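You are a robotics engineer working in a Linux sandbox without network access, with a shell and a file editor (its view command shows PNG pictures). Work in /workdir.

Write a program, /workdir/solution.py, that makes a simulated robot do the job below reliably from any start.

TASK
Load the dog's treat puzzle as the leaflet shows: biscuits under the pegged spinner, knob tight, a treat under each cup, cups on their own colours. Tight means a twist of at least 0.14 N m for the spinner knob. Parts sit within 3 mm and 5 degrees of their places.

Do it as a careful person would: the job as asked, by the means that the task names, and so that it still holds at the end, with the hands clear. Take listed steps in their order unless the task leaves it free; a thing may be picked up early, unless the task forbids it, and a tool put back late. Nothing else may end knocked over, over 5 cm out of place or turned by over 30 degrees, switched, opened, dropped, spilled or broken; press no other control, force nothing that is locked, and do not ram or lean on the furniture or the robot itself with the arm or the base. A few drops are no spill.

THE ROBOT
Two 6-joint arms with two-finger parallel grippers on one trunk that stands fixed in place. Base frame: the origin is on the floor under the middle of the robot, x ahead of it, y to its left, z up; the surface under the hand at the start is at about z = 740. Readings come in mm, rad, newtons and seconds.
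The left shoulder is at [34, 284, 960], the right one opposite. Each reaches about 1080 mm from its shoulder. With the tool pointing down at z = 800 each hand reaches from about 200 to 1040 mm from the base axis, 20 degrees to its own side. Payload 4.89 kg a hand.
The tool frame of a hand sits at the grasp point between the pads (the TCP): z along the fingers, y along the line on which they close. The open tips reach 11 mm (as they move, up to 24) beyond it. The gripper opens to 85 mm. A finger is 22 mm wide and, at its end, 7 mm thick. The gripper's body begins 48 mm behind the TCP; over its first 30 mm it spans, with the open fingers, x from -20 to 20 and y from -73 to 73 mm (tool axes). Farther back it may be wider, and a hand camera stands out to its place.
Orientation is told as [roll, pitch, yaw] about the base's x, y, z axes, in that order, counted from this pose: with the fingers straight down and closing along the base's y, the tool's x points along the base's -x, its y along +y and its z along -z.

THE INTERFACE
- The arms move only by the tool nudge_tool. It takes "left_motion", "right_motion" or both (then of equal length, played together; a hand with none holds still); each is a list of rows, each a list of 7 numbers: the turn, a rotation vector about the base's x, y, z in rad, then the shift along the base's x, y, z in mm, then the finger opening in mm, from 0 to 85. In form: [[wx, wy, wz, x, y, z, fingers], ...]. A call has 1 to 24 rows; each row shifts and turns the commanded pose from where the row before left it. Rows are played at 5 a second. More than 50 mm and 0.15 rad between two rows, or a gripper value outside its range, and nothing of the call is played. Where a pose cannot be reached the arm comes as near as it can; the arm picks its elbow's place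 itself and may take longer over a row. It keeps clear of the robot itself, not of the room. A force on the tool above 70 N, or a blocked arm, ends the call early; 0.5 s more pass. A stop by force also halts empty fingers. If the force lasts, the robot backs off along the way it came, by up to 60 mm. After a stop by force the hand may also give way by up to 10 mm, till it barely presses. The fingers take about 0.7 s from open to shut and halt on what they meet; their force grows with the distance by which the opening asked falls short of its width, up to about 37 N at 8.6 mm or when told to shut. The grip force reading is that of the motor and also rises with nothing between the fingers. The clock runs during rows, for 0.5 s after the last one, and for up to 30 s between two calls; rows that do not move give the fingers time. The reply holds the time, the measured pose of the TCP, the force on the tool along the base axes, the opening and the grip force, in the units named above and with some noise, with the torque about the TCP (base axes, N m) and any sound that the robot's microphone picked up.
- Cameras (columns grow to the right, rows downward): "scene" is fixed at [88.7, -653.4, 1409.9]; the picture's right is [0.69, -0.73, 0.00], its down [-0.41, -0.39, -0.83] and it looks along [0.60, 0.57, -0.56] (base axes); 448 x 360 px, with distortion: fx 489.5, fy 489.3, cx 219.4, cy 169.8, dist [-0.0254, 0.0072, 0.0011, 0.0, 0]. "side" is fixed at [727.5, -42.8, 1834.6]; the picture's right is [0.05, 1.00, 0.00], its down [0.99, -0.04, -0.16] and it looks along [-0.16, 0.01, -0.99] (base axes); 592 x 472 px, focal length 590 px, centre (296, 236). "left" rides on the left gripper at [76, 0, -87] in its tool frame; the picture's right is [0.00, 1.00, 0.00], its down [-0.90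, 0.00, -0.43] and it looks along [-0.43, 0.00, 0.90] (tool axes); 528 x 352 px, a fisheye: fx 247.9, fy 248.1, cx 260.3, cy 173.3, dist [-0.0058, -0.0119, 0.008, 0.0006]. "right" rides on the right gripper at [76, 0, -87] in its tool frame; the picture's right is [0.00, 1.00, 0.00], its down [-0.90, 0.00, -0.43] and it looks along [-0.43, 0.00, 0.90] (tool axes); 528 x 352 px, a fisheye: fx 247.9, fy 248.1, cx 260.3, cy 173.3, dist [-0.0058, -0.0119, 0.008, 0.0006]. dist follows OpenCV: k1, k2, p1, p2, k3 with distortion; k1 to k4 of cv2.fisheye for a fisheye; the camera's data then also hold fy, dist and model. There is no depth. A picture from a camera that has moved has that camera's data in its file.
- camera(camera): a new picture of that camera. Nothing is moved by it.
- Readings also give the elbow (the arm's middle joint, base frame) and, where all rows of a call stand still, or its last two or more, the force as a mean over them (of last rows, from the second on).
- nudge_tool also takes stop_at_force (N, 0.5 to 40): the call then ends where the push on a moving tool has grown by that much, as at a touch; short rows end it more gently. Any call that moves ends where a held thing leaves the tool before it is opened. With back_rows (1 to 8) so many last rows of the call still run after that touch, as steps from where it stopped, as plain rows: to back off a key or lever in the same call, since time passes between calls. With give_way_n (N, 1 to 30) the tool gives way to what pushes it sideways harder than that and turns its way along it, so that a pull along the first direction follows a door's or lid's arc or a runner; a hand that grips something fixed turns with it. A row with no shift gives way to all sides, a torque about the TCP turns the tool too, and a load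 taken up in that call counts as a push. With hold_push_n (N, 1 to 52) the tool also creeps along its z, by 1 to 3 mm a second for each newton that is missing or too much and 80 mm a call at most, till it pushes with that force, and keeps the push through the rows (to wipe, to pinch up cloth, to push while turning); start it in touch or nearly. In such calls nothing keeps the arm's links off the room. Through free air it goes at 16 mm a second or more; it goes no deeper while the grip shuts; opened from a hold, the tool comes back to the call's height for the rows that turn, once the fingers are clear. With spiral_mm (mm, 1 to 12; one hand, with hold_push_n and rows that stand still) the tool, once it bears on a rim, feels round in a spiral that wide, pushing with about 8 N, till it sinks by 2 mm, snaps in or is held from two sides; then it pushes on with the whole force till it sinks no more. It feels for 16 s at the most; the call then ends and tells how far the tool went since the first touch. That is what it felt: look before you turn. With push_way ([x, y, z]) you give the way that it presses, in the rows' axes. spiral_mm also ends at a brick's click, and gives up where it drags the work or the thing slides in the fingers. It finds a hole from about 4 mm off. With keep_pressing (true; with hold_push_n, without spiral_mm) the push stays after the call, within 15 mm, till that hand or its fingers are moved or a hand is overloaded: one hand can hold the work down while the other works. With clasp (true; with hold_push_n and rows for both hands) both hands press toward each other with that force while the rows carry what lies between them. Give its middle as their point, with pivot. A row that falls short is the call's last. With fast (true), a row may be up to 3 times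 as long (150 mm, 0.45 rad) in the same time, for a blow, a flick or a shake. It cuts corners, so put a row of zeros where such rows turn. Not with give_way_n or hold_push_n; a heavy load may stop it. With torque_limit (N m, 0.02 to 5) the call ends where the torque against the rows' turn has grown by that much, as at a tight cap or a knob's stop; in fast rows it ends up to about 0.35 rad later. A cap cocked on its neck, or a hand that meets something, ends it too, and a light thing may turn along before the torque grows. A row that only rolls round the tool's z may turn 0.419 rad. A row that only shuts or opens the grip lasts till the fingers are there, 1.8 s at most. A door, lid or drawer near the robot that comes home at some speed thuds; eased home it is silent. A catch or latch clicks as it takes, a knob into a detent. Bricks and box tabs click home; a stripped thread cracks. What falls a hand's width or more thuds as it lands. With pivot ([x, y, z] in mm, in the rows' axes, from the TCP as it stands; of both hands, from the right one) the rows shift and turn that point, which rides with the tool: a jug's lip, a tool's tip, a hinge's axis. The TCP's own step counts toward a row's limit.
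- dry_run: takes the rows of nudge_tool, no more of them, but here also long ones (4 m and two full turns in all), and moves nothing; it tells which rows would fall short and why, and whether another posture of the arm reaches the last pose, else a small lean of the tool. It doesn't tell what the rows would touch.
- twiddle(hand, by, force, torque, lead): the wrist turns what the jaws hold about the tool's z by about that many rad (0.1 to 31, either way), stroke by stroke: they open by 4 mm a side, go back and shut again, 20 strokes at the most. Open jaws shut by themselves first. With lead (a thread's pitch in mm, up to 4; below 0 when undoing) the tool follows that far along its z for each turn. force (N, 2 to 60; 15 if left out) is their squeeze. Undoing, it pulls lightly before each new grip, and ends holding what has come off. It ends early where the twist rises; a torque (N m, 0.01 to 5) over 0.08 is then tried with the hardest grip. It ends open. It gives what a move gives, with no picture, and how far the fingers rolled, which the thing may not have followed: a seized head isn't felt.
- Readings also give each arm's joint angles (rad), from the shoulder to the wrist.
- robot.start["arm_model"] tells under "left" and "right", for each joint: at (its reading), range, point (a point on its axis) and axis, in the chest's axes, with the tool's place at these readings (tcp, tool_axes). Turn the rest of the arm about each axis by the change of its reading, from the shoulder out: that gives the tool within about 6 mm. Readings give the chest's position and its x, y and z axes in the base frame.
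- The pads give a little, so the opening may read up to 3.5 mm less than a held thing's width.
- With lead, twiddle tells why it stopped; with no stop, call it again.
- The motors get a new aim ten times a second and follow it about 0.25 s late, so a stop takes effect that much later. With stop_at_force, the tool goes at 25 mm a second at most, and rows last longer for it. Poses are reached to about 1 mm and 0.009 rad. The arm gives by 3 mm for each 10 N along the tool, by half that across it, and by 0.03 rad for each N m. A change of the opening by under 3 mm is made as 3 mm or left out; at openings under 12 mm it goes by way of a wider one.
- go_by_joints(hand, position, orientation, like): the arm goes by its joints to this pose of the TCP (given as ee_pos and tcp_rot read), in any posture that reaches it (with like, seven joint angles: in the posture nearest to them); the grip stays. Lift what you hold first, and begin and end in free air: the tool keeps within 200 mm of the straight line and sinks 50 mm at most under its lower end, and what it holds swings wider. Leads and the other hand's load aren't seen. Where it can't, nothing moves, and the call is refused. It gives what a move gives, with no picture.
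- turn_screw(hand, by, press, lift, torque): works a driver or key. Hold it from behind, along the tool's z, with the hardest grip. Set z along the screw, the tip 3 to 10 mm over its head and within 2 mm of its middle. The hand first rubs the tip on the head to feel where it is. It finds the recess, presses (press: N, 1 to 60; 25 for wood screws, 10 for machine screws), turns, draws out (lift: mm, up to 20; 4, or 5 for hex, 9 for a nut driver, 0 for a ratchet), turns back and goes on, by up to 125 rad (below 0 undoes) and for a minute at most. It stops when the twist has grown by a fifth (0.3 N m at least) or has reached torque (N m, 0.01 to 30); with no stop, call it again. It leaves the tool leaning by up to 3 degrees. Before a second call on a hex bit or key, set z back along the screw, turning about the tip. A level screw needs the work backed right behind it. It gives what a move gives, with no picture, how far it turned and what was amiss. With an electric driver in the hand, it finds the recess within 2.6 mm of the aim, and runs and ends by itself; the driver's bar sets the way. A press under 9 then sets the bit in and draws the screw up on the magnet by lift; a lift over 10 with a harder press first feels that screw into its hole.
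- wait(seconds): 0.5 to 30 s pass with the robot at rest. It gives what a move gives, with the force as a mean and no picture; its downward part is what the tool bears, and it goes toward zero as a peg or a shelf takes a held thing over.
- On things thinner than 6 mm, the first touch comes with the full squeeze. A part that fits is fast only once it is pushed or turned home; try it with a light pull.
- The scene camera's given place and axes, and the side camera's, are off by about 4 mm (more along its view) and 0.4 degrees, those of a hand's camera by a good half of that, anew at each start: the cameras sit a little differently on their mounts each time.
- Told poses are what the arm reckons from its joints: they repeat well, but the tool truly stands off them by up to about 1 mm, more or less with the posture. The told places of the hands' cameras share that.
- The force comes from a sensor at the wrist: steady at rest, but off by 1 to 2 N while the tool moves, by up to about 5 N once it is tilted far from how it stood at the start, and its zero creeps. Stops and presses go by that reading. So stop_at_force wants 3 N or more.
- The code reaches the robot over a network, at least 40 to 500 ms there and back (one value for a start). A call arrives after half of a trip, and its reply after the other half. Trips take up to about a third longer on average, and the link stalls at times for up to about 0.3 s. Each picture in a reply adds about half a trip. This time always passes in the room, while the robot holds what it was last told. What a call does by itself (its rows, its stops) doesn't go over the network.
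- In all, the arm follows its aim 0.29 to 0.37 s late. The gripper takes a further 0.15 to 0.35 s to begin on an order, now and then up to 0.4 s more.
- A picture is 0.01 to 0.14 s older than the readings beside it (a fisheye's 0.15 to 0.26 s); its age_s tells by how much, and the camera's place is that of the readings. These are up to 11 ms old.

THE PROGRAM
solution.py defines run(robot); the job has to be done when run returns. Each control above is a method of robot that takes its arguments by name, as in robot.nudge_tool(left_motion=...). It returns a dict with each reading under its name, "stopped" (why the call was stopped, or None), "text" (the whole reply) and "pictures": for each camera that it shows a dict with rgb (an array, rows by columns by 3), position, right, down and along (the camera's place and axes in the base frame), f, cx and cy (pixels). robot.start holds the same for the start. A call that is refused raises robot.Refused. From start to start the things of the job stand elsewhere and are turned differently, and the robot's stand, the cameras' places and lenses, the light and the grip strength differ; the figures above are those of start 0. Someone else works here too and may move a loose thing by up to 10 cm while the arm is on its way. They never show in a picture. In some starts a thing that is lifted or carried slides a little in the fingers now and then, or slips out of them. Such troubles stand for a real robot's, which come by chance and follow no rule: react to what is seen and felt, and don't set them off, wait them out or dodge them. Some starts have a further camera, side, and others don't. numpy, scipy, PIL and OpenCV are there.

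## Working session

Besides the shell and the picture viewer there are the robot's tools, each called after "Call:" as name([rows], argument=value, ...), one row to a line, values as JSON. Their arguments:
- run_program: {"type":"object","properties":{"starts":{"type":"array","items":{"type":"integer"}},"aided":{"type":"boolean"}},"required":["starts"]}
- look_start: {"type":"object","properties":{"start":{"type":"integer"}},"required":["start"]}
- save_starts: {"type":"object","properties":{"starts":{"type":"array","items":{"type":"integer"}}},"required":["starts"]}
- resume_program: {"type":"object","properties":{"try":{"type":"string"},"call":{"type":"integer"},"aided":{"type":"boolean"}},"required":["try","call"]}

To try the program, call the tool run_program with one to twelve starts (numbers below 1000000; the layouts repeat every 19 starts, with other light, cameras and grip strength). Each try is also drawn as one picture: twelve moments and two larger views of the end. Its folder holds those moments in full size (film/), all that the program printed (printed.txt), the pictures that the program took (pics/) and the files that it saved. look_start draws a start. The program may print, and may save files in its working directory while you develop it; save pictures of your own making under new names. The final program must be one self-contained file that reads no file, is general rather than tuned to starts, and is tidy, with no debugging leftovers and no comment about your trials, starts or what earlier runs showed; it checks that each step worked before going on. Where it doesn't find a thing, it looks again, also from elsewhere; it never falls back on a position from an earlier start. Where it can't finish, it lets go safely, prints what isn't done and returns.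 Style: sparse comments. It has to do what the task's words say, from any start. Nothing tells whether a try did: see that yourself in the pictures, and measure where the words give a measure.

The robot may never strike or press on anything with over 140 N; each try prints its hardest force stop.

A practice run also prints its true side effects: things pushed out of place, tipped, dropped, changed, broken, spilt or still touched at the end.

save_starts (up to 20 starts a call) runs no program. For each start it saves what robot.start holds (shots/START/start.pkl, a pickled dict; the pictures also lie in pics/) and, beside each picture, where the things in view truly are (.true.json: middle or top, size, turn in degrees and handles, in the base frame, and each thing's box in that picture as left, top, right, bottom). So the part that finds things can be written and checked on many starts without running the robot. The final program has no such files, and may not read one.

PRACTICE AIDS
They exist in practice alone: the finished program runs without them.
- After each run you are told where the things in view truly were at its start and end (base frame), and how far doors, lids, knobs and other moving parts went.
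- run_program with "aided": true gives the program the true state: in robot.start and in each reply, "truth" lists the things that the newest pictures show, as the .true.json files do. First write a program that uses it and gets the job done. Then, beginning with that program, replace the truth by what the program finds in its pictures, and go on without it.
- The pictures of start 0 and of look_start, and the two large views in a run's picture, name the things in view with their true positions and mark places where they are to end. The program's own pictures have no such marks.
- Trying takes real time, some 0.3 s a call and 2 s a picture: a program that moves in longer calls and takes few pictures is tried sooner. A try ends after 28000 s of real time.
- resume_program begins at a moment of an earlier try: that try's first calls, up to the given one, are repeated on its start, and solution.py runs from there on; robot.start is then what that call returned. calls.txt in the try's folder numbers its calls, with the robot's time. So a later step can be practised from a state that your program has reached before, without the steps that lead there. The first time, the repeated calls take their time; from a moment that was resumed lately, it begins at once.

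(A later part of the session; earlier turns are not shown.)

```bash
cd /workdir; cat dev/parts/a_geom.py dev/parts/b_models.py dev/parts/c_vision.py
```

```text
"""Loads the dog's treat puzzle: biscuits, spinner, knob, peg, treats, cups.

Parts are found with the hand cameras by fitting outline models. Poses are 4x4 matrices in mm.
"""
from functools import lru_cache
from itertools import product

import cv2
import numpy as np
from scipy import ndimage
from scipy.spatial.transform import Rotation

PI = np.pi
UP = np.array([0.0, 0.0, 1.0])
HANDS = ("left", "right")


class Trouble(Exception):
    """A step did not work, but may be tried again."""


class Hopeless(Exception):
    """The job cannot go on."""


# A degenerate picture or plan counts as a failed step, too.
MISHAPS = (Trouble, ArithmeticError, LookupError, ValueError, cv2.error)


def note(*items):
    print(*(np.round(i, 2) if isinstance(i, (float, np.floating, np.ndarray)) else i for i in items))


# ---------------------------------------------------------------- geometry

def pose(at=(0, 0, 0), turn=(0, 0, 0)):
    T = np.eye(4)
    T[:3, :3] = Rotation.from_rotvec(np.array(turn, float)).as_matrix()
    T[:3, 3] = at
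    return T


def shift(x=0.0, y=0.0, z=0.0):
    return pose((x, y, z))


def spin(angle):
    return pose(turn=(0, 0, angle))


def inv(T):
    return np.linalg.inv(T)


def apply(T, points):
    return np.asarray(points) @ np.swapaxes(T[..., :3, :3], -1, -2) + T[..., None, :3, 3]


def rotvec(T):
    return Rotation.from_matrix(T[:3, :3]).as_rotvec()


def norm(v):
    return np.linalg.norm(v, axis=-1)


def unit(v):
    return v / (norm(v)[..., None] + 1e-12)


def wrap(angle, period=2 * PI):
    return (angle + period / 2) % period - period / 2


def heading(T):
    return np.arctan2(T[1, 0], T[0, 0])


def circle(r, z, x=0.0, y=0.0, n=48, ry=None):
    a = np.arange(n) * 2 * PI / n
    return np.c_[x + r * np.cos(a), y + (ry or r) * np.sin(a), np.full(n, float(z))]


def lathe(profile, x=0.0, y=0.0):
    return np.vstack([circle(r, z, x, y) for r, z in profile])


def oblong(hx, hy, z, x=0.0, corner=0.01):
    a = np.linspace(0, PI / 2, 5)
    return np.vstack([np.c_[x + sx * (hx - corner) + corner * np.cos(a + k * PI / 2),
                            sy * (hy - corner) + corner * np.sin(a + k * PI / 2), np.full(5, float(z))]
                      for k, (sx, sy) in enumerate([(1, 1), (-1, 1), (-1, -1), (1, -1)])])


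def lattice(xs, ys, zs):
    return np.array([(x, y, z) for x in xs for y in ys for z in zs], float)


# ---------------------------------------------------------------- models

class Shape:
    """Convex solids with their colours, and marks (loop, +1 if light or -1 if dark) on faces."""

    def __init__(self, solids, colours, marks=(), step=1.5, slab=False):
        self.solids, self.marks, self.step, self.slab = solids, marks, step, slab
        self.colours = [colours] * len(solids) if isinstance(colours, str) else colours
        self.points = np.vstack(solids)
        self.skin = np.vstack([self.points[::7] * [s, s, 1] for s in (1, 0.6, 0.3)])
        self.core = np.ptp(self.points, axis=0).min() / 2


def bone(colour, half, x, y, r, waist, holes=(), step=1.5, bevels=(0.01, 0.4)):
    profile = [(bevels[0], -half), (0, bevels[0] - half), (0, half - bevels[1]), (bevels[1], half)]
    lobes = [lathe([(r - inset, z) for inset, z in profile], a * x, b * y) for a in (-1, 1) for b in (-1, 1)]
    bar = np.vstack([lattice([-x, x], [inset - waist, waist - inset], [z]) for inset, z in profile])
    marks = [(circle(radius, s * half, at), -1) for at, radius in holes for s in (-1, 1)]
    return Shape(lobes + [bar], colour, marks, step)


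def cup(colour):
    return Shape([lathe([(20.9, -18), (20.5, 15.2), (18.3, 18)])], colour, step=2)


def base_shape(collars):
    slab = np.vstack([oblong(140, 88, z, corner=12) for z in (-BASE_HEIGHT, -0.4)])
    rings = [lathe([(16.6, 0), (16.6, 8.7), (15.2, 10)], *at) for at in COLLARS]
    post = [lathe([(7, 0), (7, 14), (6, 15)], POST), lathe([(3.8, 15), (3.8, 25.2), (3, 26)], POST)]
    marks = [(oblong(13.05, 26, 0, x, 1), -1) for x in WELLS] + [(circle(5.15, 0, PEG_HOLE), -1)]
    return Shape([slab] + rings + post, ["base", *collars, "knob", "knob"], marks, 2.5, slab=True)


# The frames of base and mat lie in the middle of their top faces; the base's x points to the collars.
BASE_HEIGHT = 28.0
POST, PEG_HOLE, WELLS = -40.0, -8.0, (-96.0, 16.0)
COLLARS = [(98.0, 55.0), (98.0, 0.0), (98.0, -55.0)]
MAT_HALF, MAT_THICKNESS, TABLE_HEIGHT = (380.0, 145.0), 8.0, 740.0
HOLDER, LEAFLET_FOOT = (189.4, 95.2, 10.0), 163.0
CUPS = ("blue", "orange", "red")
BONES = ("biscuit", "spinner")
REVERSIBLE = (*BONES, "treat")
SOFT = ("biscuit", "treat")
COUNTS = {"biscuit": 2, "spinner": 1, "knob": 1, "peg": 1, "treat": 3, "blue": 1, "orange": 1, "red": 1}
SHAPES = {
    "biscuit": bone("biscuit", 8, 16.55, 4.0, 6.15, 6.3, step=1.2, bevels=(1.2, 0.6)),
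    "spinner": bone("spinner", 7, 56, 15, 20.9, 18, [(0, 7.3), (-32, 5.15), (32, 5.15)], 2.5),
    "knob": Shape([lathe([(11, -11), (11, -5.5)]), lathe([(13.9, -5.5), (14.9, -4.5), (14.9, 9.9), (13.8, 11)])],
                  "knob", [(circle(4.5, -11), -1)]),
    "peg": Shape([lathe([(3.5, -24.5), (4.5, -23.3), (4.5, 2.7)]), lathe([(8, 2.7), (8, 22.5), (6, 24.5)])], "peg"),
    "treat": Shape([lathe([(8.1, -8.5), (10, -6.6), (10, 6.6), (8.1, 8.5)])], "treat", step=1.0),
    "holder": Shape([lathe([(12, -10), (12, 9), (11, 10)])], "wood", [(circle(5, 10), -1)]),
    "mat": Shape([np.vstack([oblong(*MAT_HALF, z, corner=12) for z in (-MAT_THICKNESS, 0)])], "grey", step=8),
    **{colour: cup(colour) for colour in CUPS},
}
# Against the spinner the knob cannot be mistaken for wood, so its colour may range more widely.
FITTED = {**SHAPES, "knob": Shape(SHAPES["knob"].solids, "cream", SHAPES["knob"].marks)}
# Least and greatest area that a part shows, in square mm.
SILHOUETTES = {"biscuit": (650, 1150), "spinner": (6000, 9500), "knob": (560, 900), "peg": (200, 640),
               "treat": (310, 450), **{colour: (1350, 2000) for colour in CUPS}}
PAW = [(0, -4.3, 5.8, 5.0)] + [(s * x, y, 2.5, 3.2) for s in (-1, 1) for x, y in ((2.85, 6.4), (7.9, 2.0))]
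PAW_GRID = lattice(*[np.linspace(-14, 14, 71)] * 2, [18]).reshape(71, 71, 3)

# Chroma (red-green, green-blue) from pale to deep, and its spread, once the mat is balanced to grey.
COLOURS = {"grey": ((0, 0), (0.001, 0), 0.06), "wood": ((0.04, 0.07), (0.085, 0.11), 0.03),
           "knob": ((0.008, 0.06), (0.032, 0.088), 0.021), "spinner": ((0.035, 0.21), (0.11, 0.32), 0.06),
           "biscuit": ((0.135, 0.12), (0.19, 0.16), 0.03), "treat": ((0.16, 0.058), (0.26, 0.09), 0.03),
           "orange": ((0.23, 0.14), (0.3, 0.21), 0.035), "red": ((0.28, 0.018), (0.46, 0.02), 0.04),
           "blue": ((-0.08, -0.15), (-0.14, -0.24), 0.06), "peg": ((0.095, -0.16), (0.13, -0.24), 0.06),
           "base": ((-0.14, 0), (-0.3, 0.005), 0.05), "cream": ((0.006, 0.045), (0.06, 0.11), 0.045)}
GLARE = {"orange": (0.11, 0.09), "red": (0.17, 0.01), "blue": (-0.05, -0.1), "knob": (0.006, 0.04)}

DOWN, OVER = np.diag([-1.0, 1.0, -1.0, 1.0]), np.diag([1.0, -1.0, -1.0, 1.0])
LENS = np.array([76.0, 0.0, -87.0])
OPEN = 85.0


def tip_reach(opening):
    """How far the fingertips stand beyond the TCP."""
    return np.sqrt(57.5 ** 2 - (opening / 2 - 5.5) ** 2) - 33.0


def finger_blocks(opening):
    """Fingers, links and palm as point sets in the tool frame, each spanning a convex block."""
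    tip, face = tip_reach(opening), opening / 2

    def block(half, lower, upper):
        rims = [lattice(np.linspace(-half, half, 5), np.linspace(y0, y1, 3), [z]) for y0, y1, z in (lower, upper)]
        return np.linspace(*rims, int(abs(upper[2] - lower[2]) / 6) + 2).reshape(-1, 3)

    side = [block(11, (face, face + 7, tip), (face, face + 15, tip - 36)),
            block(13.5, (face + 1, face + 16, tip - 37), (face + 3, face + 32, tip - 54)),
            block(19.5, (face + 1, face + 32, tip - 46), (6, 62, -85))]
    return side + [b * [1, -1, 1] for b in side] + [block(22, (-36, 36, -70), (-36, 36, -80))]


@lru_cache(None)
def hand_points(least, most):
    """The whole hand with its camera and wrist, swept between two openings."""
    blocks = finger_blocks(least)[0:4:3] + finger_blocks(most)
    camera = lattice(np.linspace(30, 102, 7), np.linspace(-22, 22, 5), [-76, -100, -130])
    wrist = [circle(46, z, n=16) for z in (-95, -130, -170)] + [circle(65, z, n=16) for z in (-210, -290)]
    return np.vstack([*blocks, camera, *wrist]).astype(np.float32)


# ---------------------------------------------------------------- vision

def chroma(rgb):
    return -np.diff(rgb) / (rgb.sum(-1, keepdims=True) + 10)


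def likeness(rgb, colour):
    """0 to 1: how well pixels match a colour, in shade or in glare."""
    pale, deep, spread = map(np.float32, COLOURS[colour])
    if colour in GLARE:
        pale = pale + (np.float32(GLARE[colour]) - pale) * np.clip((rgb.max(-1, keepdims=True) - 215) / 30, 0, 1)
    offset, way = chroma(rgb) - pale, deep - pale
    along = np.clip((offset * way).sum(-1) / (way * way).sum(-1), 0, 1)
    return 0.5 ** (norm(offset - along[..., None] * way) / (spread + 1 / (rgb.sum(-1) + 30))) ** 4


class Camera:
    """What is learnt about a hand camera: its mount's error, its offset from the arm's readings, its colours."""

    def __init__(self):
        self.mount, self.gain = np.zeros(6), np.ones(3, np.float32)
        self.offset, self.pictures = np.zeros(3), 0


class View:
    """One fisheye picture, with the pixels that the hand's own fingers hide."""

    def __init__(self, picture, camera, tool, opening):
        self.camera = camera
        camera.pictures += 1
        camera.offset += (picture["position"] - apply(tool, [LENS])[0] - camera.offset) / camera.pictures
        self.rgb = np.array(picture["rgb"], np.float32)
        self.rgb += np.maximum(self.rgb - 190, 0) ** 2 / 130  # undoes the squeezing of highlights
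        axes = np.array([picture[k] for k in ("right", "down", "along")]).T
        self.told = pose(picture["position"], Rotation.from_matrix(axes).as_rotvec())
        self.focal = np.array([picture["f"], picture["fy"]])
        self.centre = np.array([picture["cx"], picture["cy"]]) + 0.3
        self.lens = [*picture["dist"][::-1], 1]
        rows, columns = np.indices(self.rgb.shape[:2])
        self.blind = (np.hypot(columns - self.centre[0], rows - self.centre[1]) > 255).astype(np.uint8)
        self.blind[:2] = self.blind[-55:] = 1
        self.blind |= self.stencil([apply(tool, block) for block in finger_blocks(opening)], 1 if camera.mount.any() else 9)

    @property
    def T(self):
        return shift(*-self.camera.offset) @ self.told @ pose(self.camera.mount[:3], self.camera.mount[3:])

    @property
    def eye(self):
        return self.T[:3, 3]

    def pixels(self, Q):
        r = np.hypot(Q[..., 0], Q[..., 1]) + 1e-9
        t = np.arctan2(r, Q[..., 2])
        return self.centre + self.focal * Q[..., :2] * (t * np.polyval(self.lens, t * t) / r)[..., None]

    def project(self, points):
        return self.pixels(apply(inv(self.T), points))

    def ray(self, pixel):
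        m = (pixel - self.centre) / self.focal
        t = norm(m)
        for _ in range(4):
            t = norm(m) / np.polyval(self.lens, t * t)
        return self.T[:3, :3] @ np.r_[unit(m) * np.sin(t), np.cos(t)]

    def sample(self, grid):
        grid = grid.astype(np.float32)
        return np.maximum(cv2.remap(self.rgb, grid[..., 0], grid[..., 1], cv2.INTER_CUBIC), 0) * self.camera.gain

    def stencil(self, solids, grow):
        mask = np.zeros(self.rgb.shape[:2], np.uint8)
        for solid in solids:
            cv2.fillConvexPoly(mask, cv2.convexHull(self.project(solid).round().astype(np.int32)), 1)
        return cv2.dilate(mask, np.ones((2 * grow + 1,) * 2, np.uint8))

    def shows(self, pixels, blind=None):
        blind = self.blind if blind is None else blind
        at = np.clip(pixels.round().astype(int), 0, np.array(blind.shape[::-1]) - 1)
        return blind[at[..., 1], at[..., 0]] == 0

    def blobs(self, colour, scale):
        """Patches of a colour as (ray, solid angle, cut off); scale is the least width in px."""
        rgb = cv2.blur(self.rgb, (2, 2)) * self.camera.gain
        mask = ((likeness(rgb, colour) > 0.5) & (self.blind == 0)).astype(np.uint8)
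        kernel = cv2.getStructuringElement(cv2.MORPH_ELLIPSE, (scale, scale))
        if colour in CUPS or colour in ("spinner", "knob"):
            mask = ndimage.binary_fill_holes(cv2.morphologyEx(mask, cv2.MORPH_CLOSE, kernel)).astype(np.uint8)
        count, labels, stats, middles = cv2.connectedComponentsWithStats(cv2.morphologyEx(mask, cv2.MORPH_OPEN, kernel))
        cut = set(labels[cv2.dilate(self.blind, np.ones((5, 5), np.uint8)) > 0])
        return [(self.ray(middles[k] - 0.5), stats[k, 4] / self.focal.prod(), k in cut)
                for k in range(1, count) if stats[k, 4] > 25]


def walk(loop, step):
    """Evenly spaced points along a closed loop, with their directions."""
    edges = np.roll(loop, -1, 0) - loop
    run = np.r_[0, np.cumsum(norm(edges))]
    n = max(int(run[-1] / step), 16)
    s = (np.arange(n) + 0.5) * run[-1] / n
    k = np.searchsorted(run, s) - 1
    return loop[k] + unit(edges[k]) * (s - run[k])[:, None], unit(edges[k])


def outline(shape, eye):
    """The shape's visible contour points and directions, with the index of their solid or mark."""
    ahead = unit(unit(shape.points - eye).mean(0))
    right = unit(np.cross(ahead, np.eye(3)[np.argmin(abs(ahead))]))
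    plane = np.array([right, np.cross(ahead, right)]).T

    def flat(P):
        return (P - eye) @ plane / np.maximum((P - eye) @ ahead, 1)[:, None]

    loops = [s[cv2.convexHull(np.float32(1000 * flat(s)), returnPoints=False)[:, 0]] for s in shape.solids]
    hulls = [flat(loop) for loop in loops]
    solids = len(loops)
    loops += [loop[::-1] if eye[2] > loop[0, 2] else loop for loop, _ in shape.marks]
    points, ways = zip(*[walk(loop, shape.step) for loop in loops])
    part = np.concatenate([np.full(len(p), i) for i, p in enumerate(points)])
    points, ways = np.vstack(points), np.vstack(ways)
    marked = part >= solids
    keep = ~marked | ((eye[2] - points[:, 2]) * np.sign(points[:, 2] + 0.01) > 0.35 * norm(eye - points))
    keep &= ~(shape.slab & (points[:, 2] < -1))  # a slab's side faces take on the colour of the light
    seen = flat(points)
    for i in range(shape.slab, solids):
        edge = unit(np.roll(hulls[i], -1, 0) - hulls[i])
        inward = np.c_[-edge[:, 1], edge[:, 0]]
        covered = (seen @ inward.T - (hulls[i] * inward).sum(1)).min(1) > -0.005
        keep &= ~(covered & (part != i) & (~marked | shape.slab))
    return points[keep], ways[keep], part[keep]


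def find_edges(view, shape, T, reach, blind, ground):
    """Looks across the projected outline for the true edge; gives points, normals, pixels, quality."""
    C = inv(view.T) @ T
    points, ways, part = outline(shape, inv(C)[:3, 3])
    at = view.pixels(apply(C, points))
    way = unit(view.pixels(apply(C, points + 0.1 * ways)) - at)
    normal = np.c_[way[:, 1], -way[:, 0]]
    shown = view.shows(at, blind) & view.shows(at + 2 * normal, blind) & view.shows(at - 2 * normal, blind)
    if ground:
        shown &= ground.depth(apply(T, points)[:, None], (0,))[0] < 4
    points, part, at, normal = points[shown], part[shown], at[shown], normal[shown]
    if not len(at):
        return points, normal, at, np.zeros(0)
    t = np.arange(-reach - 3, reach + 3.1, 0.5)
    rgb = view.sample(at[:, None] + t[:, None] * normal[:, None])

    def fall(signal):
        total = np.cumsum(signal, 1)
        return ((total[:, 5:-5] - total[:, :-10]) - (total[:, 10:] - total[:, 5:-5])) / 5

    step = np.zeros((len(at), len(t) - 10))
    for i in np.unique(part):
        own = rgb[part == i]
        if i < len(shape.solids):
            step[part == i] = fall(likeness(own, shape.colours[i]))
        else:
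            around = likeness(own, shape.colours[0])[:, 10:]
            step[part == i] = np.clip(2.5 * shape.marks[i - len(shape.solids)][1] * fall(np.log(own.sum(-1) + 20)), 0, 1) * around
    t = t[5:-5] + 0.25
    slope = norm(rgb[:, 7:-3] - rgb[:, 4:-6]) + 1e-6
    n = np.arange(len(at))
    k = (np.clip(step, 0, 1) ** 2 * np.sqrt(slope) * np.exp(-0.3 * (t / reach) ** 2))[:, 1:-1].argmax(1) + 1
    quality = np.clip(step[n, k], 0, 1)
    for _ in range(2):
        k = np.clip(k + (slope[n, k + 1] > slope[n, k]) - (slope[n, k - 1] > slope[n, k]), 1, len(t) - 2)
    a, b, c = slope[n, k - 1], slope[n, k], slope[n, k + 1]
    offset = t[k] + np.clip(0.25 * (a - c) / np.minimum(a - 2 * b + c, -1e-6), -0.5, 0.5)
    return points, normal, at + offset[:, None] * normal, np.clip(2.5 * quality - 0.4, 0, 1)


FREE = (30, 30, 10, 0.4, 0.4, 0.6)
FLAT = (30, 30, 0.02, 2e-4, 2e-4, 0.6)
UPRIGHT = (30, 30, 20, 2e-4, 2e-4, 0.6)
COARSE, FINE = (12, 8, 5, 3, 2, 1.5), (5, 3, 2, 1.5)
MOUNT_SLACK = np.array([3, 3, 3, 0.005, 0.005, 0.005])


def fit(shape, T, views, slack=FREE, reaches=FINE, axes=np.eye(3), covers=(), ground=None, calibrate=False):
    """Moves a shape onto its outlines in the views; returns the pose and the share of outline matched.

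    slack limits the shift and turn along the given axes; covers and ground hide parts of the shape.
    With calibrate, the mount of the views' camera is corrected too.
    """
    blinds = [view.blind | view.stencil(covers, 2) if len(covers) else view.blind for view in views]
    start, move, mount = T, np.zeros(6), views[0].camera.mount
    stiff = 1 / np.r_[slack, MOUNT_SLACK if calibrate else []] ** 2
    score = 0.0
    for reach in reaches:
        found = [find_edges(view, shape, T, reach, blind, ground) for view, blind in zip(views, blinds)]
        quality = np.concatenate([edges[3] for edges in found])
        if quality.sum() < 8:
            return T, 0.0
        for _ in range(3):
            J, miss = [], []
            for view, (points, normal, target, _) in zip(views, found):
                C, P = view.T, apply(T, points)
                Q = apply(inv(C), P)
                here = view.pixels(Q)
                g = ((view.pixels(Q + 0.01 * np.eye(3)[:, None]) - here) * normal).sum(-1).T / 0.01
                world = g @ C[:3, :3].T
                J.append(np.c_[world @ axes, np.cross(P - T[:3, 3], world) @ axes, -g, -np.cross(Q, g)])
                miss.append(((here - target) * normal).sum(1))
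            J, miss = np.vstack(J)[:, :len(stiff)], np.concatenate(miss)
            weight = quality / (1 + (miss / (0.35 * reach)) ** 2) / max(0.5 * reach, 1) ** 2
            state = np.r_[move, mount][:len(stiff)]
            change = -np.linalg.solve(J.T * weight @ J + np.diag(stiff), J.T @ (weight * miss) + stiff * state)
            move += change[:6]
            if calibrate:
                mount += change[6:]
            T = pose(start[:3, 3] + axes @ move[:3], axes @ move[3:]) @ shift(*-start[:3, 3]) @ start
        score = float(np.mean(quality * np.exp(-0.5 * (miss / 0.9) ** 2)))
    return T, score


@lru_cache(None)
def paw_print(degrees):
    x, y, _ = apply(spin(-np.radians(degrees)), PAW_GRID[5:-5, 5:-5]).T
    inside = np.max([(1 - np.hypot((x - a) / ra, (y - b) / rb)) * ra for a, b, ra, rb in PAW], 0)
    return np.float32(np.clip(inside.T + 0.5, 0, 1))


def read_paw(T, views):
    """Turns a cup's pose so that the toes of its paw print point along y; also tells how clear it is."""
    tops = []
    for view in views:
        grid = view.project(apply(T, PAW_GRID))
        if unit(view.eye - T[:3, 3]) @ T[:3, 2] > 0.35 and view.shows(grid[10:-10, 10:-10]).all():
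            tops.append(view.sample(grid).min(-1))
    if not tops:
        return T, 0.0

    def match(degrees):
        scores = [cv2.matchTemplate(top, paw_print(degrees % 360), cv2.TM_CCOEFF_NORMED).max() for top in tops]
        return np.mean(sorted(scores)[-2:])

    rough = max(range(0, 360, 8), key=match)
    degrees = max(range(rough - 6, rough + 7), key=match)
    return T @ spin(np.radians(degrees)), match(degrees)


def best_rectangle(views, half, z, value, turns):
    """Pose of the level rectangle with high values inside and low ones around, from a plan view."""
    cell, origin = 4.0, np.array([300.0, -700.0])
    x, y = origin[:, None, None] + cell * np.indices((230, 350))
    total, count = np.zeros(x.shape), np.zeros(x.shape)
    for view in views:
        grid = view.project(np.stack([x, y, 0 * x + z], -1))
        weight = view.shows(grid) / np.hypot(np.hypot(x - view.eye[0], y - view.eye[1]), 300) ** 4 * 1e10
        total += weight * value(view.sample(grid))
        count += weight
    plan = np.float32(total / (count + 0.02))
    size = np.round(2 * np.array(half[::-1]) / cell).astype(int) | 1
    best = (-np.inf, None)
    for turn in turns:
        M = cv2.getRotationMatrix2D((175, 115), -np.degrees(turn), 1) + [[0, 0, 35], [0, 0, 95]]
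        turned = cv2.warpAffine(plan, M, (420, 420))
        inner, outer = (cv2.boxFilter(turned, -1, tuple(map(int, s)), normalize=False) for s in (size, size + 10))
        score = inner / size.prod() - (outer - inner) / ((size + 10).prod() - size.prod())
        row, column = np.unravel_index(score.argmax(), score.shape)
        if score.max() > best[0]:
            at = origin + cell * (cv2.invertAffineTransform(M) @ [column, row, 1])[::-1]
            best = (score.max(), pose((*at, z), (0, 0, turn)))
    return best[1], best[0]


def rests(kind):
    """The ways in which a part can lie on a flat surface."""
    side = pose(turn=(PI / 2, 0, 0))
    if kind == "spinner":
        return [spin(k * PI / 5) for k in range(5)]
    if kind == "biscuit":
        return [spin(k * PI / 4) @ T for T in (np.eye(4), side) for k in range(4)]
    if kind == "treat":
        return [np.eye(4)] + [spin(k * PI / 4) @ side for k in range(4)]
    return [np.eye(4), OVER] + [spin(k * PI / 3) @ side for k in range(6)]


def recognise(kind, at, views, unrest):
    """Best pose of a part near a point, out of all the ways it can lie; unrest tells how far it sinks or floats."""
    shape = SHAPES[kind]

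    def judged(T, score):
        doubt = 0.03 * np.clip(unrest(apply(T, shape.points)) - 2, 0, 5) + 0.04 * (abs(T[2, 2]) < 0.7)
        if kind in CUPS:
            T, paw = read_paw(T, views)
            doubt += 0.15 * (paw < 0.7) + 0.1 * (paw < 0.7 and T[2, 2] > 0.7)
        elif kind in ("knob", "peg"):
            doubt += 0.06 * (T[2, 2] < -0.7)
        return T, score - doubt

    tried = []
    for rest in rests(kind):
        tried.append(judged(*fit(shape, shift(*at) @ rest, views, FREE, (10, 6, 3, 2))))
        if tried[-1][1] > 0.8 and kind != "treat":
            break
    tried.sort(key=lambda pair: -pair[1])
    return max((judged(*fit(shape, T, views)) for T, _ in tried[:3]), key=lambda pair: pair[1])
```

```bash
cd /workdir; cat dev/parts/d_arm.py dev/parts/e_world.py
```

```text
# ---------------------------------------------------------------- arms

def tool_pose(at, yaw, lean=0.0):
    """Fingers down, turned by yaw; a positive lean points them away from the camera's side."""
    return pose(at, (0, 0, yaw)) @ pose(turn=(0, -lean, 0)) @ DOWN


def raised(T, z):
    return shift(z=z - T[2, 3]) @ T


def retreat(T):
    """The steepest way up that runs along the pads."""
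    return unit(UP - T[:3, 1] * T[2, 1])


class Arm:
    def __init__(self, job, name):
        self.job, self.name = job, name
        self.side = 1 if name == "left" else -1
        start = job.robot.start
        model = start["arm_model"][name]
        points, across = np.array(model["point"]), np.array(model["axis"][1])
        self.shoulder = points[0] + start["chest position"]
        self.offset = (points[6] - points[0]) @ across
        roll = np.array(model["axis"][6])
        wrist = points[6] + roll * ((points[5] - points[6]) @ roll)
        links = np.diff(np.vstack([points[[1, 3, 4]], wrist, model["tcp"]]), axis=0)
        upper, fore, self.wrist, self.last_link = norm(links - np.outer(links @ across, across))
        self.length = upper + fore
        self.camera = Camera()
        self.opening, self.parked = OPEN, False
        self.held = self.hold = None

    def read(self, what):
        return np.array(self.job.reading[f"{self.name}_{what}"])

    @property
    def T(self):
        return pose(self.read("ee_pos"), Rotation.from_euler("xyz", self.read("tcp_rot")).as_rotvec()) @ DOWN

    def posture(self, T):
        """Spare reach, direction of the arm's plane and the hand's yaw against that plane."""
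        z = T[..., :3, 2]
        w = T[..., :3, 3] - self.last_link * z - self.shoulder
        out = np.arctan2(w[..., 1], w[..., 0]) - np.arcsin(np.clip(self.offset / norm(w[..., :2]), -1, 1))
        across = np.stack([-np.sin(out), np.cos(out), 0 * out], -1)
        spare = self.length - norm(w - self.offset * across - self.wrist * unit(np.cross(z, across)))
        yaw = np.arctan2(-T[..., 1, 0] - T[..., 0, 1], T[..., 1, 1] - T[..., 0, 0])
        return spare, out, wrap(yaw - out)

    def strain(self, T):
        """Cost of holding these tool poses; infinite where the arm cannot."""
        spare, _, yaw = self.posture(T)
        lean = np.arccos(np.clip(-T[..., 2, 2], -1, 1))
        across = np.clip(-self.side * T[..., 1, 3] - 100, 0, None)
        cost = np.clip(30 - spare, 0, None) / 12 + 0.15 * yaw ** 2 + 1.5 * lean ** 2 + across / 100
        return np.where((spare > 8) & (abs(yaw) < 2.8 - 0.5 * lean) & (lean < 1.25), cost, np.inf)

    def coordinates(self, T):
        _, out, yaw = self.posture(T)
        return np.r_[T[:3, 3], rotvec(T @ DOWN @ spin(-out - yaw)), out + yaw]

    def between(self, start, end, step):
        """Poses on the way from start to end, with the wrist turning the way its stop allows."""
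        a, b = self.coordinates(start), self.coordinates(end)
        n = int(np.ceil(max(norm(b[:3] - a[:3]) / step, (norm(b[3:6] - a[3:6]) + abs(b[6] - a[6])) / 0.135, 1)))
        return [pose(c[:3], c[3:6]) @ spin(c[6]) @ DOWN for c in np.linspace(a, b, n + 1)[1:]]

    def within_reach(self, T):
        for _ in range(4):
            spare, out, _ = self.posture(T)
            T = shift(np.cos(out) * min(spare - 5, 0), np.sin(out) * min(spare - 5, 0)) @ T
        return T

    def rows(self, targets, step):
        rows, last = [], self.T
        for target in targets:
            for T in self.between(last, target, step):
                rows.append([*rotvec(T @ inv(last)).tolist(), *(T[:3, 3] - last[:3, 3]).tolist(), self.opening])
                last = T
        return rows

    def play(self, rows, **options):
        for i in range(0, len(rows), 24):
            stopped = self.job.call("nudge_tool", **{self.name + "_motion": rows[i:i + 24]}, **options)
            if stopped:
                return stopped
        return None

    def pause(self, n=1):
        return [[0, 0, 0, 0, 0, 0, self.opening]] * n

    def go(self, *targets, step=45.0):
        """Moves through free air and checks the arrival."""
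        for _ in range(3):
            stopped = self.play(self.rows(targets, step) + self.pause())
            if stopped:
                raise Trouble(f"{self.name} arm: {stopped}")
            miss = inv(targets[-1]) @ self.T
            if norm(miss[:3, 3]) < 3 and norm(rotvec(miss)) < 0.03:
                return
            targets = targets[-1:]
        raise Trouble(f"{self.name} arm fell short")

    def trim(self, target):
        """Takes out what is left of the way to a pose that has nearly been reached."""
        miss = inv(target) @ self.T
        if norm(miss[:3, 3]) > 0.5 or norm(rotvec(miss)) > 0.008:
            self.play(self.rows([target], 2) + self.pause())

    def feel(self, target, force=4.0, step=2.5):
        """Moves slowly until something is touched; returns the way that is left."""
        self.play(self.rows([target], step), stop_at_force=force)
        return norm(target[:3, 3] - self.T[:3, 3])

    def fingers(self, opening):
        self.opening = float(np.clip(opening, 0, OPEN))
        self.play(self.pause(3))
        return float(self.read("grip_width"))

    def grip(self, width, squeeze):
        """Closes to squeeze mm under a part's width, with the shortest run-up; tells whether the width is right."""
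        self.fingers(width - squeeze + 3.4)
        return abs(self.fingers(width - squeeze) - width) < 3.5

    def bulk(self):
        """Points of the hand and of what it holds, in the tool frame."""
        points = hand_points(self.opening, self.opening)
        return np.vstack([points, apply(self.hold, self.held.shape.skin)]) if self.held else points

    def look(self):
        picture = self.job.robot.camera(camera=self.name)["pictures"][self.name]
        return View(picture, self.camera, self.T, float(self.read("grip_width")))

    def view_pose(self, point, yaw, lean, distance, ahead=0.25, side=0.0):
        """Tool pose from which the camera sees the point, clear of the fingers."""
        T = tool_pose((0, 0, 0), self.posture(tool_pose(point, 0))[1] + yaw, lean)
        T[:3, 3] = point - T[:3, :3] @ (LENS + distance * unit(np.array([-np.sin(ahead), side, np.cos(ahead)])))
        return T


# ---------------------------------------------------------------- the scene

class Thing:
    def __init__(self, kind, T, score=1.0):
        self.kind, self.shape, self.T, self.score = kind, SHAPES[kind], T, score
        self.level = False

    @property
    def at(self):
        return self.T[:3, 3]

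    def solids(self):
        return [apply(self.T, solid) for solid in self.shape.solids]


class Slot:
    """A part's place on the base, and the thing that has been put there."""

    def __init__(self, kind, local):
        self.kind, self.local, self.thing = kind, local, None


class Ground:
    """Height map of everything on the table, with three widths of safety margin."""

    CELL, ORIGIN, SIZE = 1.5, np.float32([200, -800]), (800, 1070)

    def __init__(self, table, solids):
        plan = np.full(self.SIZE, table, np.float32)
        for solid in sorted(solids, key=lambda s: s[:, 2].max()):
            corners = np.round((solid[:, 1::-1] - self.ORIGIN[::-1]) / self.CELL).astype(np.int32)
            cv2.fillConvexPoly(plan, cv2.convexHull(corners), float(solid[:, 2].max()))
        self.maps = [plan] + [cv2.dilate(plan, cv2.getStructuringElement(cv2.MORPH_ELLIPSE, (n, n))) for n in (3, 7, 15)]

    def index(self, points):
        cell = np.clip(((points[..., :2] - self.ORIGIN) / self.CELL + 0.5).astype(np.int32), 0, np.array(self.SIZE) - 1)
        return cell[..., 0] * self.SIZE[1] + cell[..., 1]

    def depth(self, points, margins=(1,)):
        """How far each set of points must rise to be above everything, for each margin."""
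        index = self.index(points)
        return [(self.maps[m].ravel()[index] - points[..., 2]).max(-1) for m in margins]


class Scene:
    """Where the mat, the base and the parts were last seen."""

    def __init__(self):
        self.base = self.mat = self.holder = None
        self.base_shape = base_shape(CUPS)
        self.table = TABLE_HEIGHT
        self.things, self.slots = [], []

    def find_base(self, views):
        top = self.table + MAT_THICKNESS + BASE_HEIGHT
        base, score = best_rectangle(views, (140, 88), top, lambda c: likeness(c, "base"), np.arange(0, PI, 0.05))
        if score < 0.3:
            raise Trouble("the puzzle base is not in view")
        fits = [fit(self.base_shape, base @ spin(a), views, UPRIGHT, COARSE) for a in (0, PI)]
        return max(fits, key=lambda pair: pair[1])[0]

    def find_fixtures(self, views):
        """Finds the base and the mat, and balances the cameras' colours on the mat."""
        rim = np.vstack([walk(oblong(140 + d, 88 + d, -BASE_HEIGHT), 8)[0] for d in (20, 35)])
        around = apply(self.find_base(views), rim)
        for camera in {view.camera for view in views}:
            rgb = np.vstack([v.sample(v.project(around)[None])[0][v.shows(v.project(around))] for v in views if v.camera is camera])
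            rgb = rgb[(norm(chroma(rgb)) < 0.08) & (rgb.min(1) > 30) & (rgb.max(1) < 245)]
            if len(rgb) > 30:
                camera.gain /= np.median(rgb / rgb.mean(1, keepdims=True), 0)
        self.base = self.find_base(views)
        self.mat, _ = best_rectangle(views, MAT_HALF, self.base[2, 3] - BASE_HEIGHT, lambda c: 1 - likeness(c, "wood"), np.arange(-PI, 0, 0.02))

    def refine_fixtures(self, views, top):
        self.table = top - BASE_HEIGHT - MAT_THICKNESS
        self.mat = fit(SHAPES["mat"], raised(self.mat, top - BASE_HEIGHT), views, FLAT, COARSE)[0]
        guesses = [self.mat @ spin(a) @ shift(*HOLDER) for a in (0, PI)]
        self.holder = Thing("holder", *max((fit(SHAPES["holder"], T, views, (3, 3) + FLAT[2:]) for T in guesses), key=lambda p: p[1]))

    def lay_out_slots(self, views):
        """The leaflet's steps in order; each cup's place is the collar of its colour."""
        collars = []
        for at in COLLARS:
            ring = apply(self.base, circle(14.5, 9, *at))
            collars.append(max(CUPS, key=lambda c: sum((likeness(v.sample(v.project(ring)[None]), c) * v.shows(v.project(ring))).sum() for v in views)))
        if len(set(collars)) < len(CUPS):
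            raise Trouble("the collars' colours are unclear")
        self.base_shape = base_shape(collars)
        self.slots = ([Slot("biscuit", shift(x, 0, -10) @ spin(PI / 2)) for x in WELLS]
                      + [Slot("spinner", shift(POST, 0, 7)), Slot("knob", shift(POST, 0, 26)), Slot("peg", shift(PEG_HOLE, 0, 11.3))]
                      + [Slot("treat", shift(*at, 8.5)) for at in COLLARS]
                      + [Slot(colour, shift(*at, 18)) for colour, at in zip(collars, COLLARS)])

    def seat(self, slot):
        return self.base @ slot.local

    def slot_of(self, kind):
        return next(slot for slot in self.slots if slot.kind == kind)

    def lying_in(self, slot):
        """Parts of the slot's kind that have come to lie about where it is, but are not yet checked."""
        return [t for t in self.things if t.kind == slot.kind and norm((t.at - self.seat(slot)[:3, 3]) * (1, 1, 0.6)) < 10]

    def placed(self):
        return [slot.thing for slot in self.slots if slot.thing]

    def move_base(self, T):
        for thing in self.placed():
            thing.T = T @ inv(self.base) @ thing.T
        self.base = T

    def refit_base(self, views, covers=()):
        """Corrects the base's pose from nearby views; false if it is not where it was."""
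        covers = [*covers, *(solid for thing in self.placed() for solid in thing.solids())]
        T, score = fit(self.base_shape, self.base, views, (30, 30, 0.5) + FLAT[3:], (8, 4, 2, 1.5), covers=covers)
        note("base", score, (inv(self.base) @ T)[:3, 3], np.degrees(heading(inv(self.base) @ T)))
        if score > 0.55:
            self.move_base(T)
        return score > 0.55

    def floor(self, points):
        """Height of the table, mat or base under points."""
        on_mat = (abs(apply(inv(self.mat), points)[..., :2]) < MAT_HALF).all(-1)
        on_base = (abs(apply(inv(self.base), points)[..., :2]) < (140, 88)).all(-1)
        return np.where(on_base, self.table + MAT_THICKNESS + BASE_HEIGHT, self.table + MAT_THICKNESS * on_mat)

    def ground(self, without=None, loose=True):
        solids = [apply(self.mat, SHAPES["mat"].points)] + [apply(raised(self.base, self.table + MAT_THICKNESS + BASE_HEIGHT), s) for s in self.base_shape.solids]
        for thing in self.things * loose + self.placed() + [self.holder]:
            if thing and thing is not without:
                solids += thing.solids()
        for back in range(0, 140, 3):
            solids.append(apply(self.mat, lattice([-290, 290], [LEAFLET_FOOT + back, LEAFLET_FOOT + 210], [2 * back - 5])))
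        return Ground(self.table, solids)

    def sightings(self, kind, view):
        """Rays of the patches in a view that could be a loose part of this kind, with their places."""
        least, most = SILHOUETTES[kind]
        found = []
        for ray, solid_angle, cut in view.blobs(kind, 3 if view.eye[2] - self.table > 300 else 5):
            if ray[2] > -0.45:
                continue
            at = view.eye + ray * (self.table + 20 - view.eye[2]) / ray[2]
            x, y, _ = apply(inv(self.mat), [at])[0]
            area = solid_angle * norm(at - view.eye) ** 2
            in_leaflet = abs(x) < 290 and y > LEAFLET_FOOT + 12
            if in_leaflet or abs(x) > MAT_HALF[0] + 250 or not -MAT_HALF[1] - 80 < y < MAT_HALF[1] + 250:
                continue
            # Over the base, a part may lie high up on others and look larger.
            high = view.eye + ray * (self.table + 85 - view.eye[2]) / ray[2]
            over_base = (abs(apply(inv(self.base), [high])[0, :2]) < (160, 108)).all()
            if least * (0.3 if cut else 0.5) < area and solid_angle * norm((high if over_base else at) - view.eye) ** 2 < 1.6 * most:
                taken = [thing.at for thing in self.placed() if thing.kind == kind] + [self.holder.at]
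                if kind == "knob":
                    taken.append(apply(self.base, [(POST, 0, 14)])[0])
                if kind == "biscuit" or kind in CUPS and area < 1.3 * least:
                    taken += list(apply(self.base, [(*collar, 5) for collar in COLLARS]))
                if all(norm(np.cross(point - view.eye, ray)) > 9 for point in taken):
                    found.append((view, ray, at, cut))
        return found

    def candidates(self, kind, views, known):
        """Known parts seen again, and points where another seems to be with the views that show it best."""
        left = sorted((s for view in views for s in self.sightings(kind, view)), key=lambda s: (s[3], norm(s[2] - s[0].eye)))
        reach = 40 if kind == "spinner" else 14
        again, new = [], []
        for thing in known:
            middle = thing.at + 8 * (kind == "peg") * thing.T[:3, 2]
            others = [s for s in left if norm(np.cross(middle - s[0].eye, s[1])) > (1.5 * reach if s[3] else 0.6 * reach)]
            again += [thing] * (len(others) < len(left))
            left = others
        while left:
            group, (view, ray, at, cut) = [left[0]], left[0]
            line = view.eye + np.outer((self.table + np.arange(5, 100, 3) - view.eye[2]) / ray[2], ray)
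            for other in views:
                gaps = [(norm(np.cross(line - other.eye, s[1])).min(), i) for i, s in enumerate(left) if s[0] is other]
                if other is not view and gaps and min(gaps)[0] < reach:
                    group.append(left[min(gaps)[1]])
            left = [s for s in left if not any(s is member for member in group)]
            across = [(np.eye(3) - np.outer(s[1], s[1])) * (0.1 if s[3] else 1) for s in group]
            at = np.linalg.solve(sum(across) + 0.005 * np.eye(3), sum(A @ s[0].eye for A, s in zip(across, group)) + 0.005 * at)
            showing = sorted((v for v in views if v.shows(v.project(at + circle(6, 0, n=6))).all()), key=lambda v: norm(v.eye - at))
            if len(showing) > cut:
                new.append((at, showing[:3]))
        return again, new

    def identify(self, kind, at, views):
        ground = self.ground(loose=False)

        def unrest(points):
            return max(np.percentile(self.floor(points) - points[:, 2], 98), -ground.depth(points, (0,))[0] - 1)

        T, score = recognise(kind, at, views, unrest)
        if kind in REVERSIBLE and T[2, 2] < 0:
            T = T @ OVER
        note("  seen", kind, T[:3, 3], T[2, 2], score)
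        return Thing(kind, T, score)

    def update(self, views, wanted=None):
        """Brings the list of loose parts up to date with what the views show."""
        seen = []
        for kind in {slot.kind: None for slot in self.slots if not slot.thing}:
            again, new = self.candidates(kind, views, [t for t in self.things if t.kind == kind and t is not wanted])
            seen += again + [self.identify(kind, *candidate) for candidate in new]
        seen = [thing for thing in seen if thing.score > 0.42 and -5 < thing.at[2] - self.table < 115]
        seen.sort(key=lambda thing: -thing.score - thing.shape.core / 100)
        for thing in self.things:
            ring = thing.at + circle(25, 0, n=8)
            plain = sum(v.shows(v.project(ring)).all() and unit(v.eye - thing.at)[2] > 0.75 for v in views)
            if thing is not wanted and plain < 2:
                seen.append(thing)
        self.things = []
        for thing in seen:
            others = self.things + [t for t in self.placed() if t.kind != "treat" or thing.kind not in CUPS] + [self.holder]
            apart = all(norm(thing.at - t.at) > 0.85 * (thing.shape.core + t.shape.core) for t in others)
            if apart and sum(t.kind == thing.kind for t in others) <= COUNTS[thing.kind]:
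                self.things.append(thing)

    def settle(self, thing):
        """Sets a part that stands flat on the mat or the table to that surface's known height."""
        floors = self.floor(apply(thing.T, thing.shape.points))
        z = floors.max() - thing.shape.points[:, 2].min()
        if thing.T[2, 2] > np.cos(0.17 if np.ptp(floors) == 0 else 0.06) and abs(thing.at[2] - z) < 3.5:
            thing.T, thing.level = pose((*thing.at[:2], z), (0, 0, heading(thing.T))), True
```

```bash
cd /workdir; cat dev/parts/f_plan.py
```

```text
# ---------------------------------------------------------------- planning

# Where the pads can bear: heading of the grip, width, places along the part, lowest and highest point.
FLANKS = {"biscuit": [(PI / 2, 45.7, (-4, 4), -8, 8), (0, 20.3, (16.7,), -8, 8), (0, 20.3, (-16.7,), -8, 8)],
          "spinner": [(0, 36, (-8, -4, 0, 4, 8), -7, 7)], "knob": [(0, 29.8, (0,), -4.5, 9.5)],
          "peg": [(0, 16, (0,), 2.7, 22.5)], "treat": [(0, 20, (0,), -6.6, 6.6)],
          **{colour: [(0, 41.4, (0,), -10, 15)] for colour in CUPS}}
LEANS = [0.0, PI] + [s * a for a in (0.15, 0.3, 0.45, 0.6, 0.8, 1.0, 1.3, 1.57, 2.0, 2.4) for s in (-1, 1)]
TURNS = np.array([spin(k * PI / 12) for k in range(24)])
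APPROACH_PLAY, RELEASE_PLAY = 13.0, 8.0
# How far a part may fall when it is let go over its place.
DROPS = {"biscuit": 9.5, "treat": 4.5, **{colour: 1.0 for colour in CUPS}}


class Grips:
    """Tool poses in a part's frame: each row is one grip, repeated around the part's axis."""

    def __init__(self, kind, turn, width, places, low, high):
        flank = lattice(places, [0], np.linspace(low, high, 40))
        turns = TURNS[::12] if kind in BONES else TURNS
        rows = []
        for lean, across, depth in product(LEANS, (0, -4, 4, -7.5, 7.5), (-4.5, -3, -1.5, 0, 1.5, 3, 5, 7.5)):
            tip = tool_pose(flank.mean(0), 0, lean) @ shift(across, 0, depth)
            x, _, z = apply(inv(tip), flank).T
            held = (abs(x) < 9.5) & (z < 0)
            bite = min(np.ptp(flank[held, 2]), 1.4 * -z[held].min()) if held.any() else 0
            if bite > 4.2 and (kind != "spinner" or abs(lean) < 0.7):
                cost = 20 / bite + (x[held].mean() / 5) ** 2 + 0.02 * abs(across) + abs(np.mean(places)) / 6
                rows.append((turns @ spin(turn) @ tip @ shift(z=-tip_reach(width)), cost, lean == across == 0))
        self.width = width
        self.poses, self.cost, self.axial = map(np.array, zip(*rows))


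@lru_cache(None)
def grips_of(kind):
    return [Grips(kind, *flank) for flank in FLANKS[kind]]


class Move:
    """An arm, its grip on a part, and where the part goes: into a slot or down on the mat."""

    def __init__(self, cost=np.inf, arm=None, width=0.0, grip=None, goal=None, slot=None):
        self.cost, self.arm, self.width, self.grip, self.goal, self.slot = cost, arm, width, grip, goal, slot


class Planner:
    """Chooses views and grips for one part among everything else on the table."""

    def __init__(self, arms, scene, thing=None, attempt=0):
        self.arms, self.scene, self.thing, self.attempt = arms, scene, thing, attempt
        self.ground = scene.ground(without=thing)
        self.dice = np.random.default_rng(attempt)

    def variety(self, *shape):
        """Random extra costs, so that a repeated attempt goes another way."""
        return min(self.attempt / 2, 2) * self.dice.random(shape)

    def rise(self, poses, points):
        """How far the hand must rise to be clear, by a tight, a fair and a wide margin."""
        parts = np.array_split(poses.astype(np.float32), len(poses) // 500 + 1)
        return np.hstack([self.ground.depth(apply(part, points), (1, 2, 3)) for part in parts])

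    def rate(self, poses, width, play, slack):
        """Each arm's cost for tool poses, where the hand may have to stay up to slack mm higher."""
        flat = poses.reshape(-1, 4, 4)
        cost = np.array([arm.strain(flat) for arm in self.arms]) + 4 * flat[:, 2, 1] ** 2
        able = np.flatnonzero(np.isfinite(cost).any(0))
        if len(able):
            tight, fair, wide = self.rise(flat[able], hand_points(width, width + play))
            rise = np.maximum(tight, min(slack, 0))
            crowding = 1.2 * (fair > rise + 0.5) + 0.3 * (wide > rise + 0.5) + 0.4 * np.maximum(tight, 0)
            cost[:, able] += np.where(tight > slack, np.inf, crowding)
        return cost.reshape(-1, *poses.shape[:-2])

    def best_move(self, take, grips, ends, width, slack, keyed=False):
        """Cheapest pair of a grip (with costs take) and a tool pose in ends that holds it the same way."""
        put = self.rate(ends, width, RELEASE_PLAY, slack)
        total = take + (put if keyed else put.min(2, keepdims=True))
        a, row, k = np.unravel_index(total.argmin(), total.shape)
        end = ends[row, k if keyed else put[a, row].argmin()]
        return Move(total[a, row, k], self.arms[a], width, grips[row, k], end @ inv(grips[row, k]))

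    def free_spots(self, arms):
        """Open places on the mat that the arms reach with the fingers down, best first."""
        mat, radius = self.scene.mat, norm(self.thing.shape.points).max()
        room = cv2.distanceTransform(np.uint8(self.ground.maps[0] < mat[2, 3] + 3), cv2.DIST_L2, 5) * Ground.CELL
        spots = apply(mat, lattice(*(np.linspace(radius + 12 - h, h - radius - 12, int(h / 12)) for h in MAT_HALF), [0]))
        room = room.ravel()[self.ground.index(spots)] - radius
        poses = np.array([tool_pose(spot + 30 * UP, 0) for spot in spots])
        cost = sum(np.minimum(arm.strain(poses), 6) for arm in arms) + norm(spots - self.thing.at) / 250 - np.minimum(room, 65) / 12
        chosen = []
        for k in np.argsort(cost):
            if room[k] > 8 and len(chosen) < 4 and all(norm(spots[k] - other) > 50 for other in chosen):
                chosen.append(spots[k])
        return chosen

    def relay(self, take, grips, width, arms):
        """Best move that sets the part down in the open: upright, or else on its side, not facing away."""
        spots = self.free_spots(arms)
        axis = np.eye(3)[0 if self.thing.kind in BONES else 1]
        for angle in (0, PI / 2, -PI / 2):
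            rests = TURNS @ pose(turn=angle * axis)
            rests = shift(z=-apply(rests[0], self.thing.shape.points)[:, 2].min()) @ rests[rests[:, 0, 2] < 0.1]
            moves = [self.best_move(take, grips, shift(*spot) @ rests @ grips[:, :1], width, 2.0) for spot in spots]
            move = min(moves + [Move()], key=lambda m: m.cost)
            move.cost += 8 * (angle != 0)
            if np.isfinite(move.cost) or self.thing.T[2, 2] > 0.85:
                break
        return move

    def as_it_hangs(self, arm):
        """Where to let go of a part that cannot be turned to lie flat: low over an open place."""
        T = self.thing.T
        for spot in self.free_spots([arm])[:1]:
            T = shift(*(spot - T[:3, 3])) @ T
        return shift(z=self.ground.depth(apply(T @ inv(arm.hold), arm.bulk()))[0] + 1) @ T

    def plan(self, slot):
        """The best way to bring the part to its slot, or else to a place where it is easier to take."""
        thing, options = self.thing, []
        for T in [thing.T] + [thing.T @ OVER] * int(thing.kind in REVERSIBLE and thing.T[2, 2] < 0.85):
            thing.T = T
            options.append((self.cheapest(slot), T))
        move, thing.T = min(options, key=lambda option: option[0].cost)
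        return move if np.isfinite(move.cost) else None

    def cheapest(self, slot):
        kind, seat = slot.kind, self.scene.seat(slot)
        nearest = max(self.arms, key=lambda arm: arm.posture(tool_pose(seat[:3, 3], 0))[0])
        direct, options = [Move()], []
        for grips in grips_of(kind):
            take = self.rate(self.thing.T @ grips.poses, grips.width, APPROACH_PLAY, -1.2) + grips.cost[:, None]
            take += self.variety(len(take), 1, take.shape[2]) + self.variety(take.shape[1], 1) / 2
            able = np.isfinite(take).any((0, 2))
            if able.any():
                options.append((take[:, able], grips.poses[able], grips.width))
            able &= grips.axial | (kind != "knob")
            if able.any():
                poses = grips.poses[able]
                direct.append(self.best_move(take[:, able], poses, seat @ poses, grips.width, DROPS.get(kind, -0.5), kind in CUPS))
        best = min(direct, key=lambda m: m.cost)
        best.slot = slot
        detour = {"peg": 15.0, "biscuit": 7.0}.get(kind, 5.0)
        for take, poses, width in options:
            if take.min() + detour < best.cost:
                move = self.relay(take, poses, width, [self.arms[take.min((1, 2)).argmin()], nearest])
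                move.cost += detour
                best = min(best, move, key=lambda m: m.cost)
        return best

    def way_out(self):
        """A short shift that brings the part into more open ground."""
        ways = circle(30, 0, n=16)
        points = apply(self.thing.T, self.thing.shape.skin)
        height = [self.ground.depth(points + share * ways[:, None], (3,))[0] for share in (0.5, 1, 1.5)]
        cost = np.mean(height, 0) + norm(self.thing.at + ways - self.scene.mat[:3, 3]) / 20 + 5 * self.variety(16)
        return shift(*ways[cost.argmin()])

    def viewpoints(self, point, arms):
        """An arm and two tool poses from which it sees the point well."""
        options = []
        for arm, yaw in product(arms, (0, -0.7, 0.7, -1.4, 1.4, -2.1, 2.1)):
            extra = self.variety() + 0.5 * arm.parked
            for lean, ahead in product((0, 0.15, 0.3, 0.45, 0.6), (0, 0.25)):
                pair = np.array([arm.view_pose(point, yaw, lean, 195 + 40 * lean, ahead, side) for side in (-0.42, 0.42)])
                lift = np.maximum(self.headroom(pair, hand_points(OPEN, OPEN)), 0)
                pair[:, 2, 3] += lift
                rays = unit(apply(pair, [LENS]) - point)
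                hidden = self.ground.depth(point + rays * np.arange(10, 120, 4)[:, None], (1,))[0] > 0
                cost = arm.strain(pair).mean() + 3 * hidden.sum() + 6 * (1 - rays[..., 2]).mean() + lift.mean() / 25
                options.append((cost + extra, arm, pair))
        cost, arm, pair = min(options, key=lambda option: option[0])
        if not np.isfinite(cost):
            raise Trouble("that place is out of reach")
        return arm, pair

    def sighting_poses(self, arm, above):
        """A pose to either side of a hovering one, from which the camera sees past the held part."""
        across = unit(above[:3, 1] * [1, 1, 0])
        back = np.cross(across, UP)
        options = []
        for side in (-1, 1):
            poses = np.array([shift(*(x * back + side * y * across)) @ above for x, y in ((45, 60), (20, 65), (0, 70), (-25, 70))])
            poses[:, 2, 3] += np.maximum(self.headroom(poses, arm.bulk()), 0)
            cost = arm.strain(poses) + 0.3 * np.arange(4) + norm(apply(poses, [LENS])[:, 0, :2] - self.scene.base[:2, 3]) / 120
            options.append((cost.min(), poses[cost.argmin()]))
        return [T for cost, T in sorted(options, key=lambda option: option[0]) if np.isfinite(cost)] or [above]

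    def headroom(self, poses, points):
        """How far poses must rise for the points to pass over everything, even a part not yet seen."""
        points = apply(poses, points)
        return np.maximum(self.ground.depth(points, (3,))[0] + 10, self.scene.table + 66 - points[..., 2].min(-1))
```

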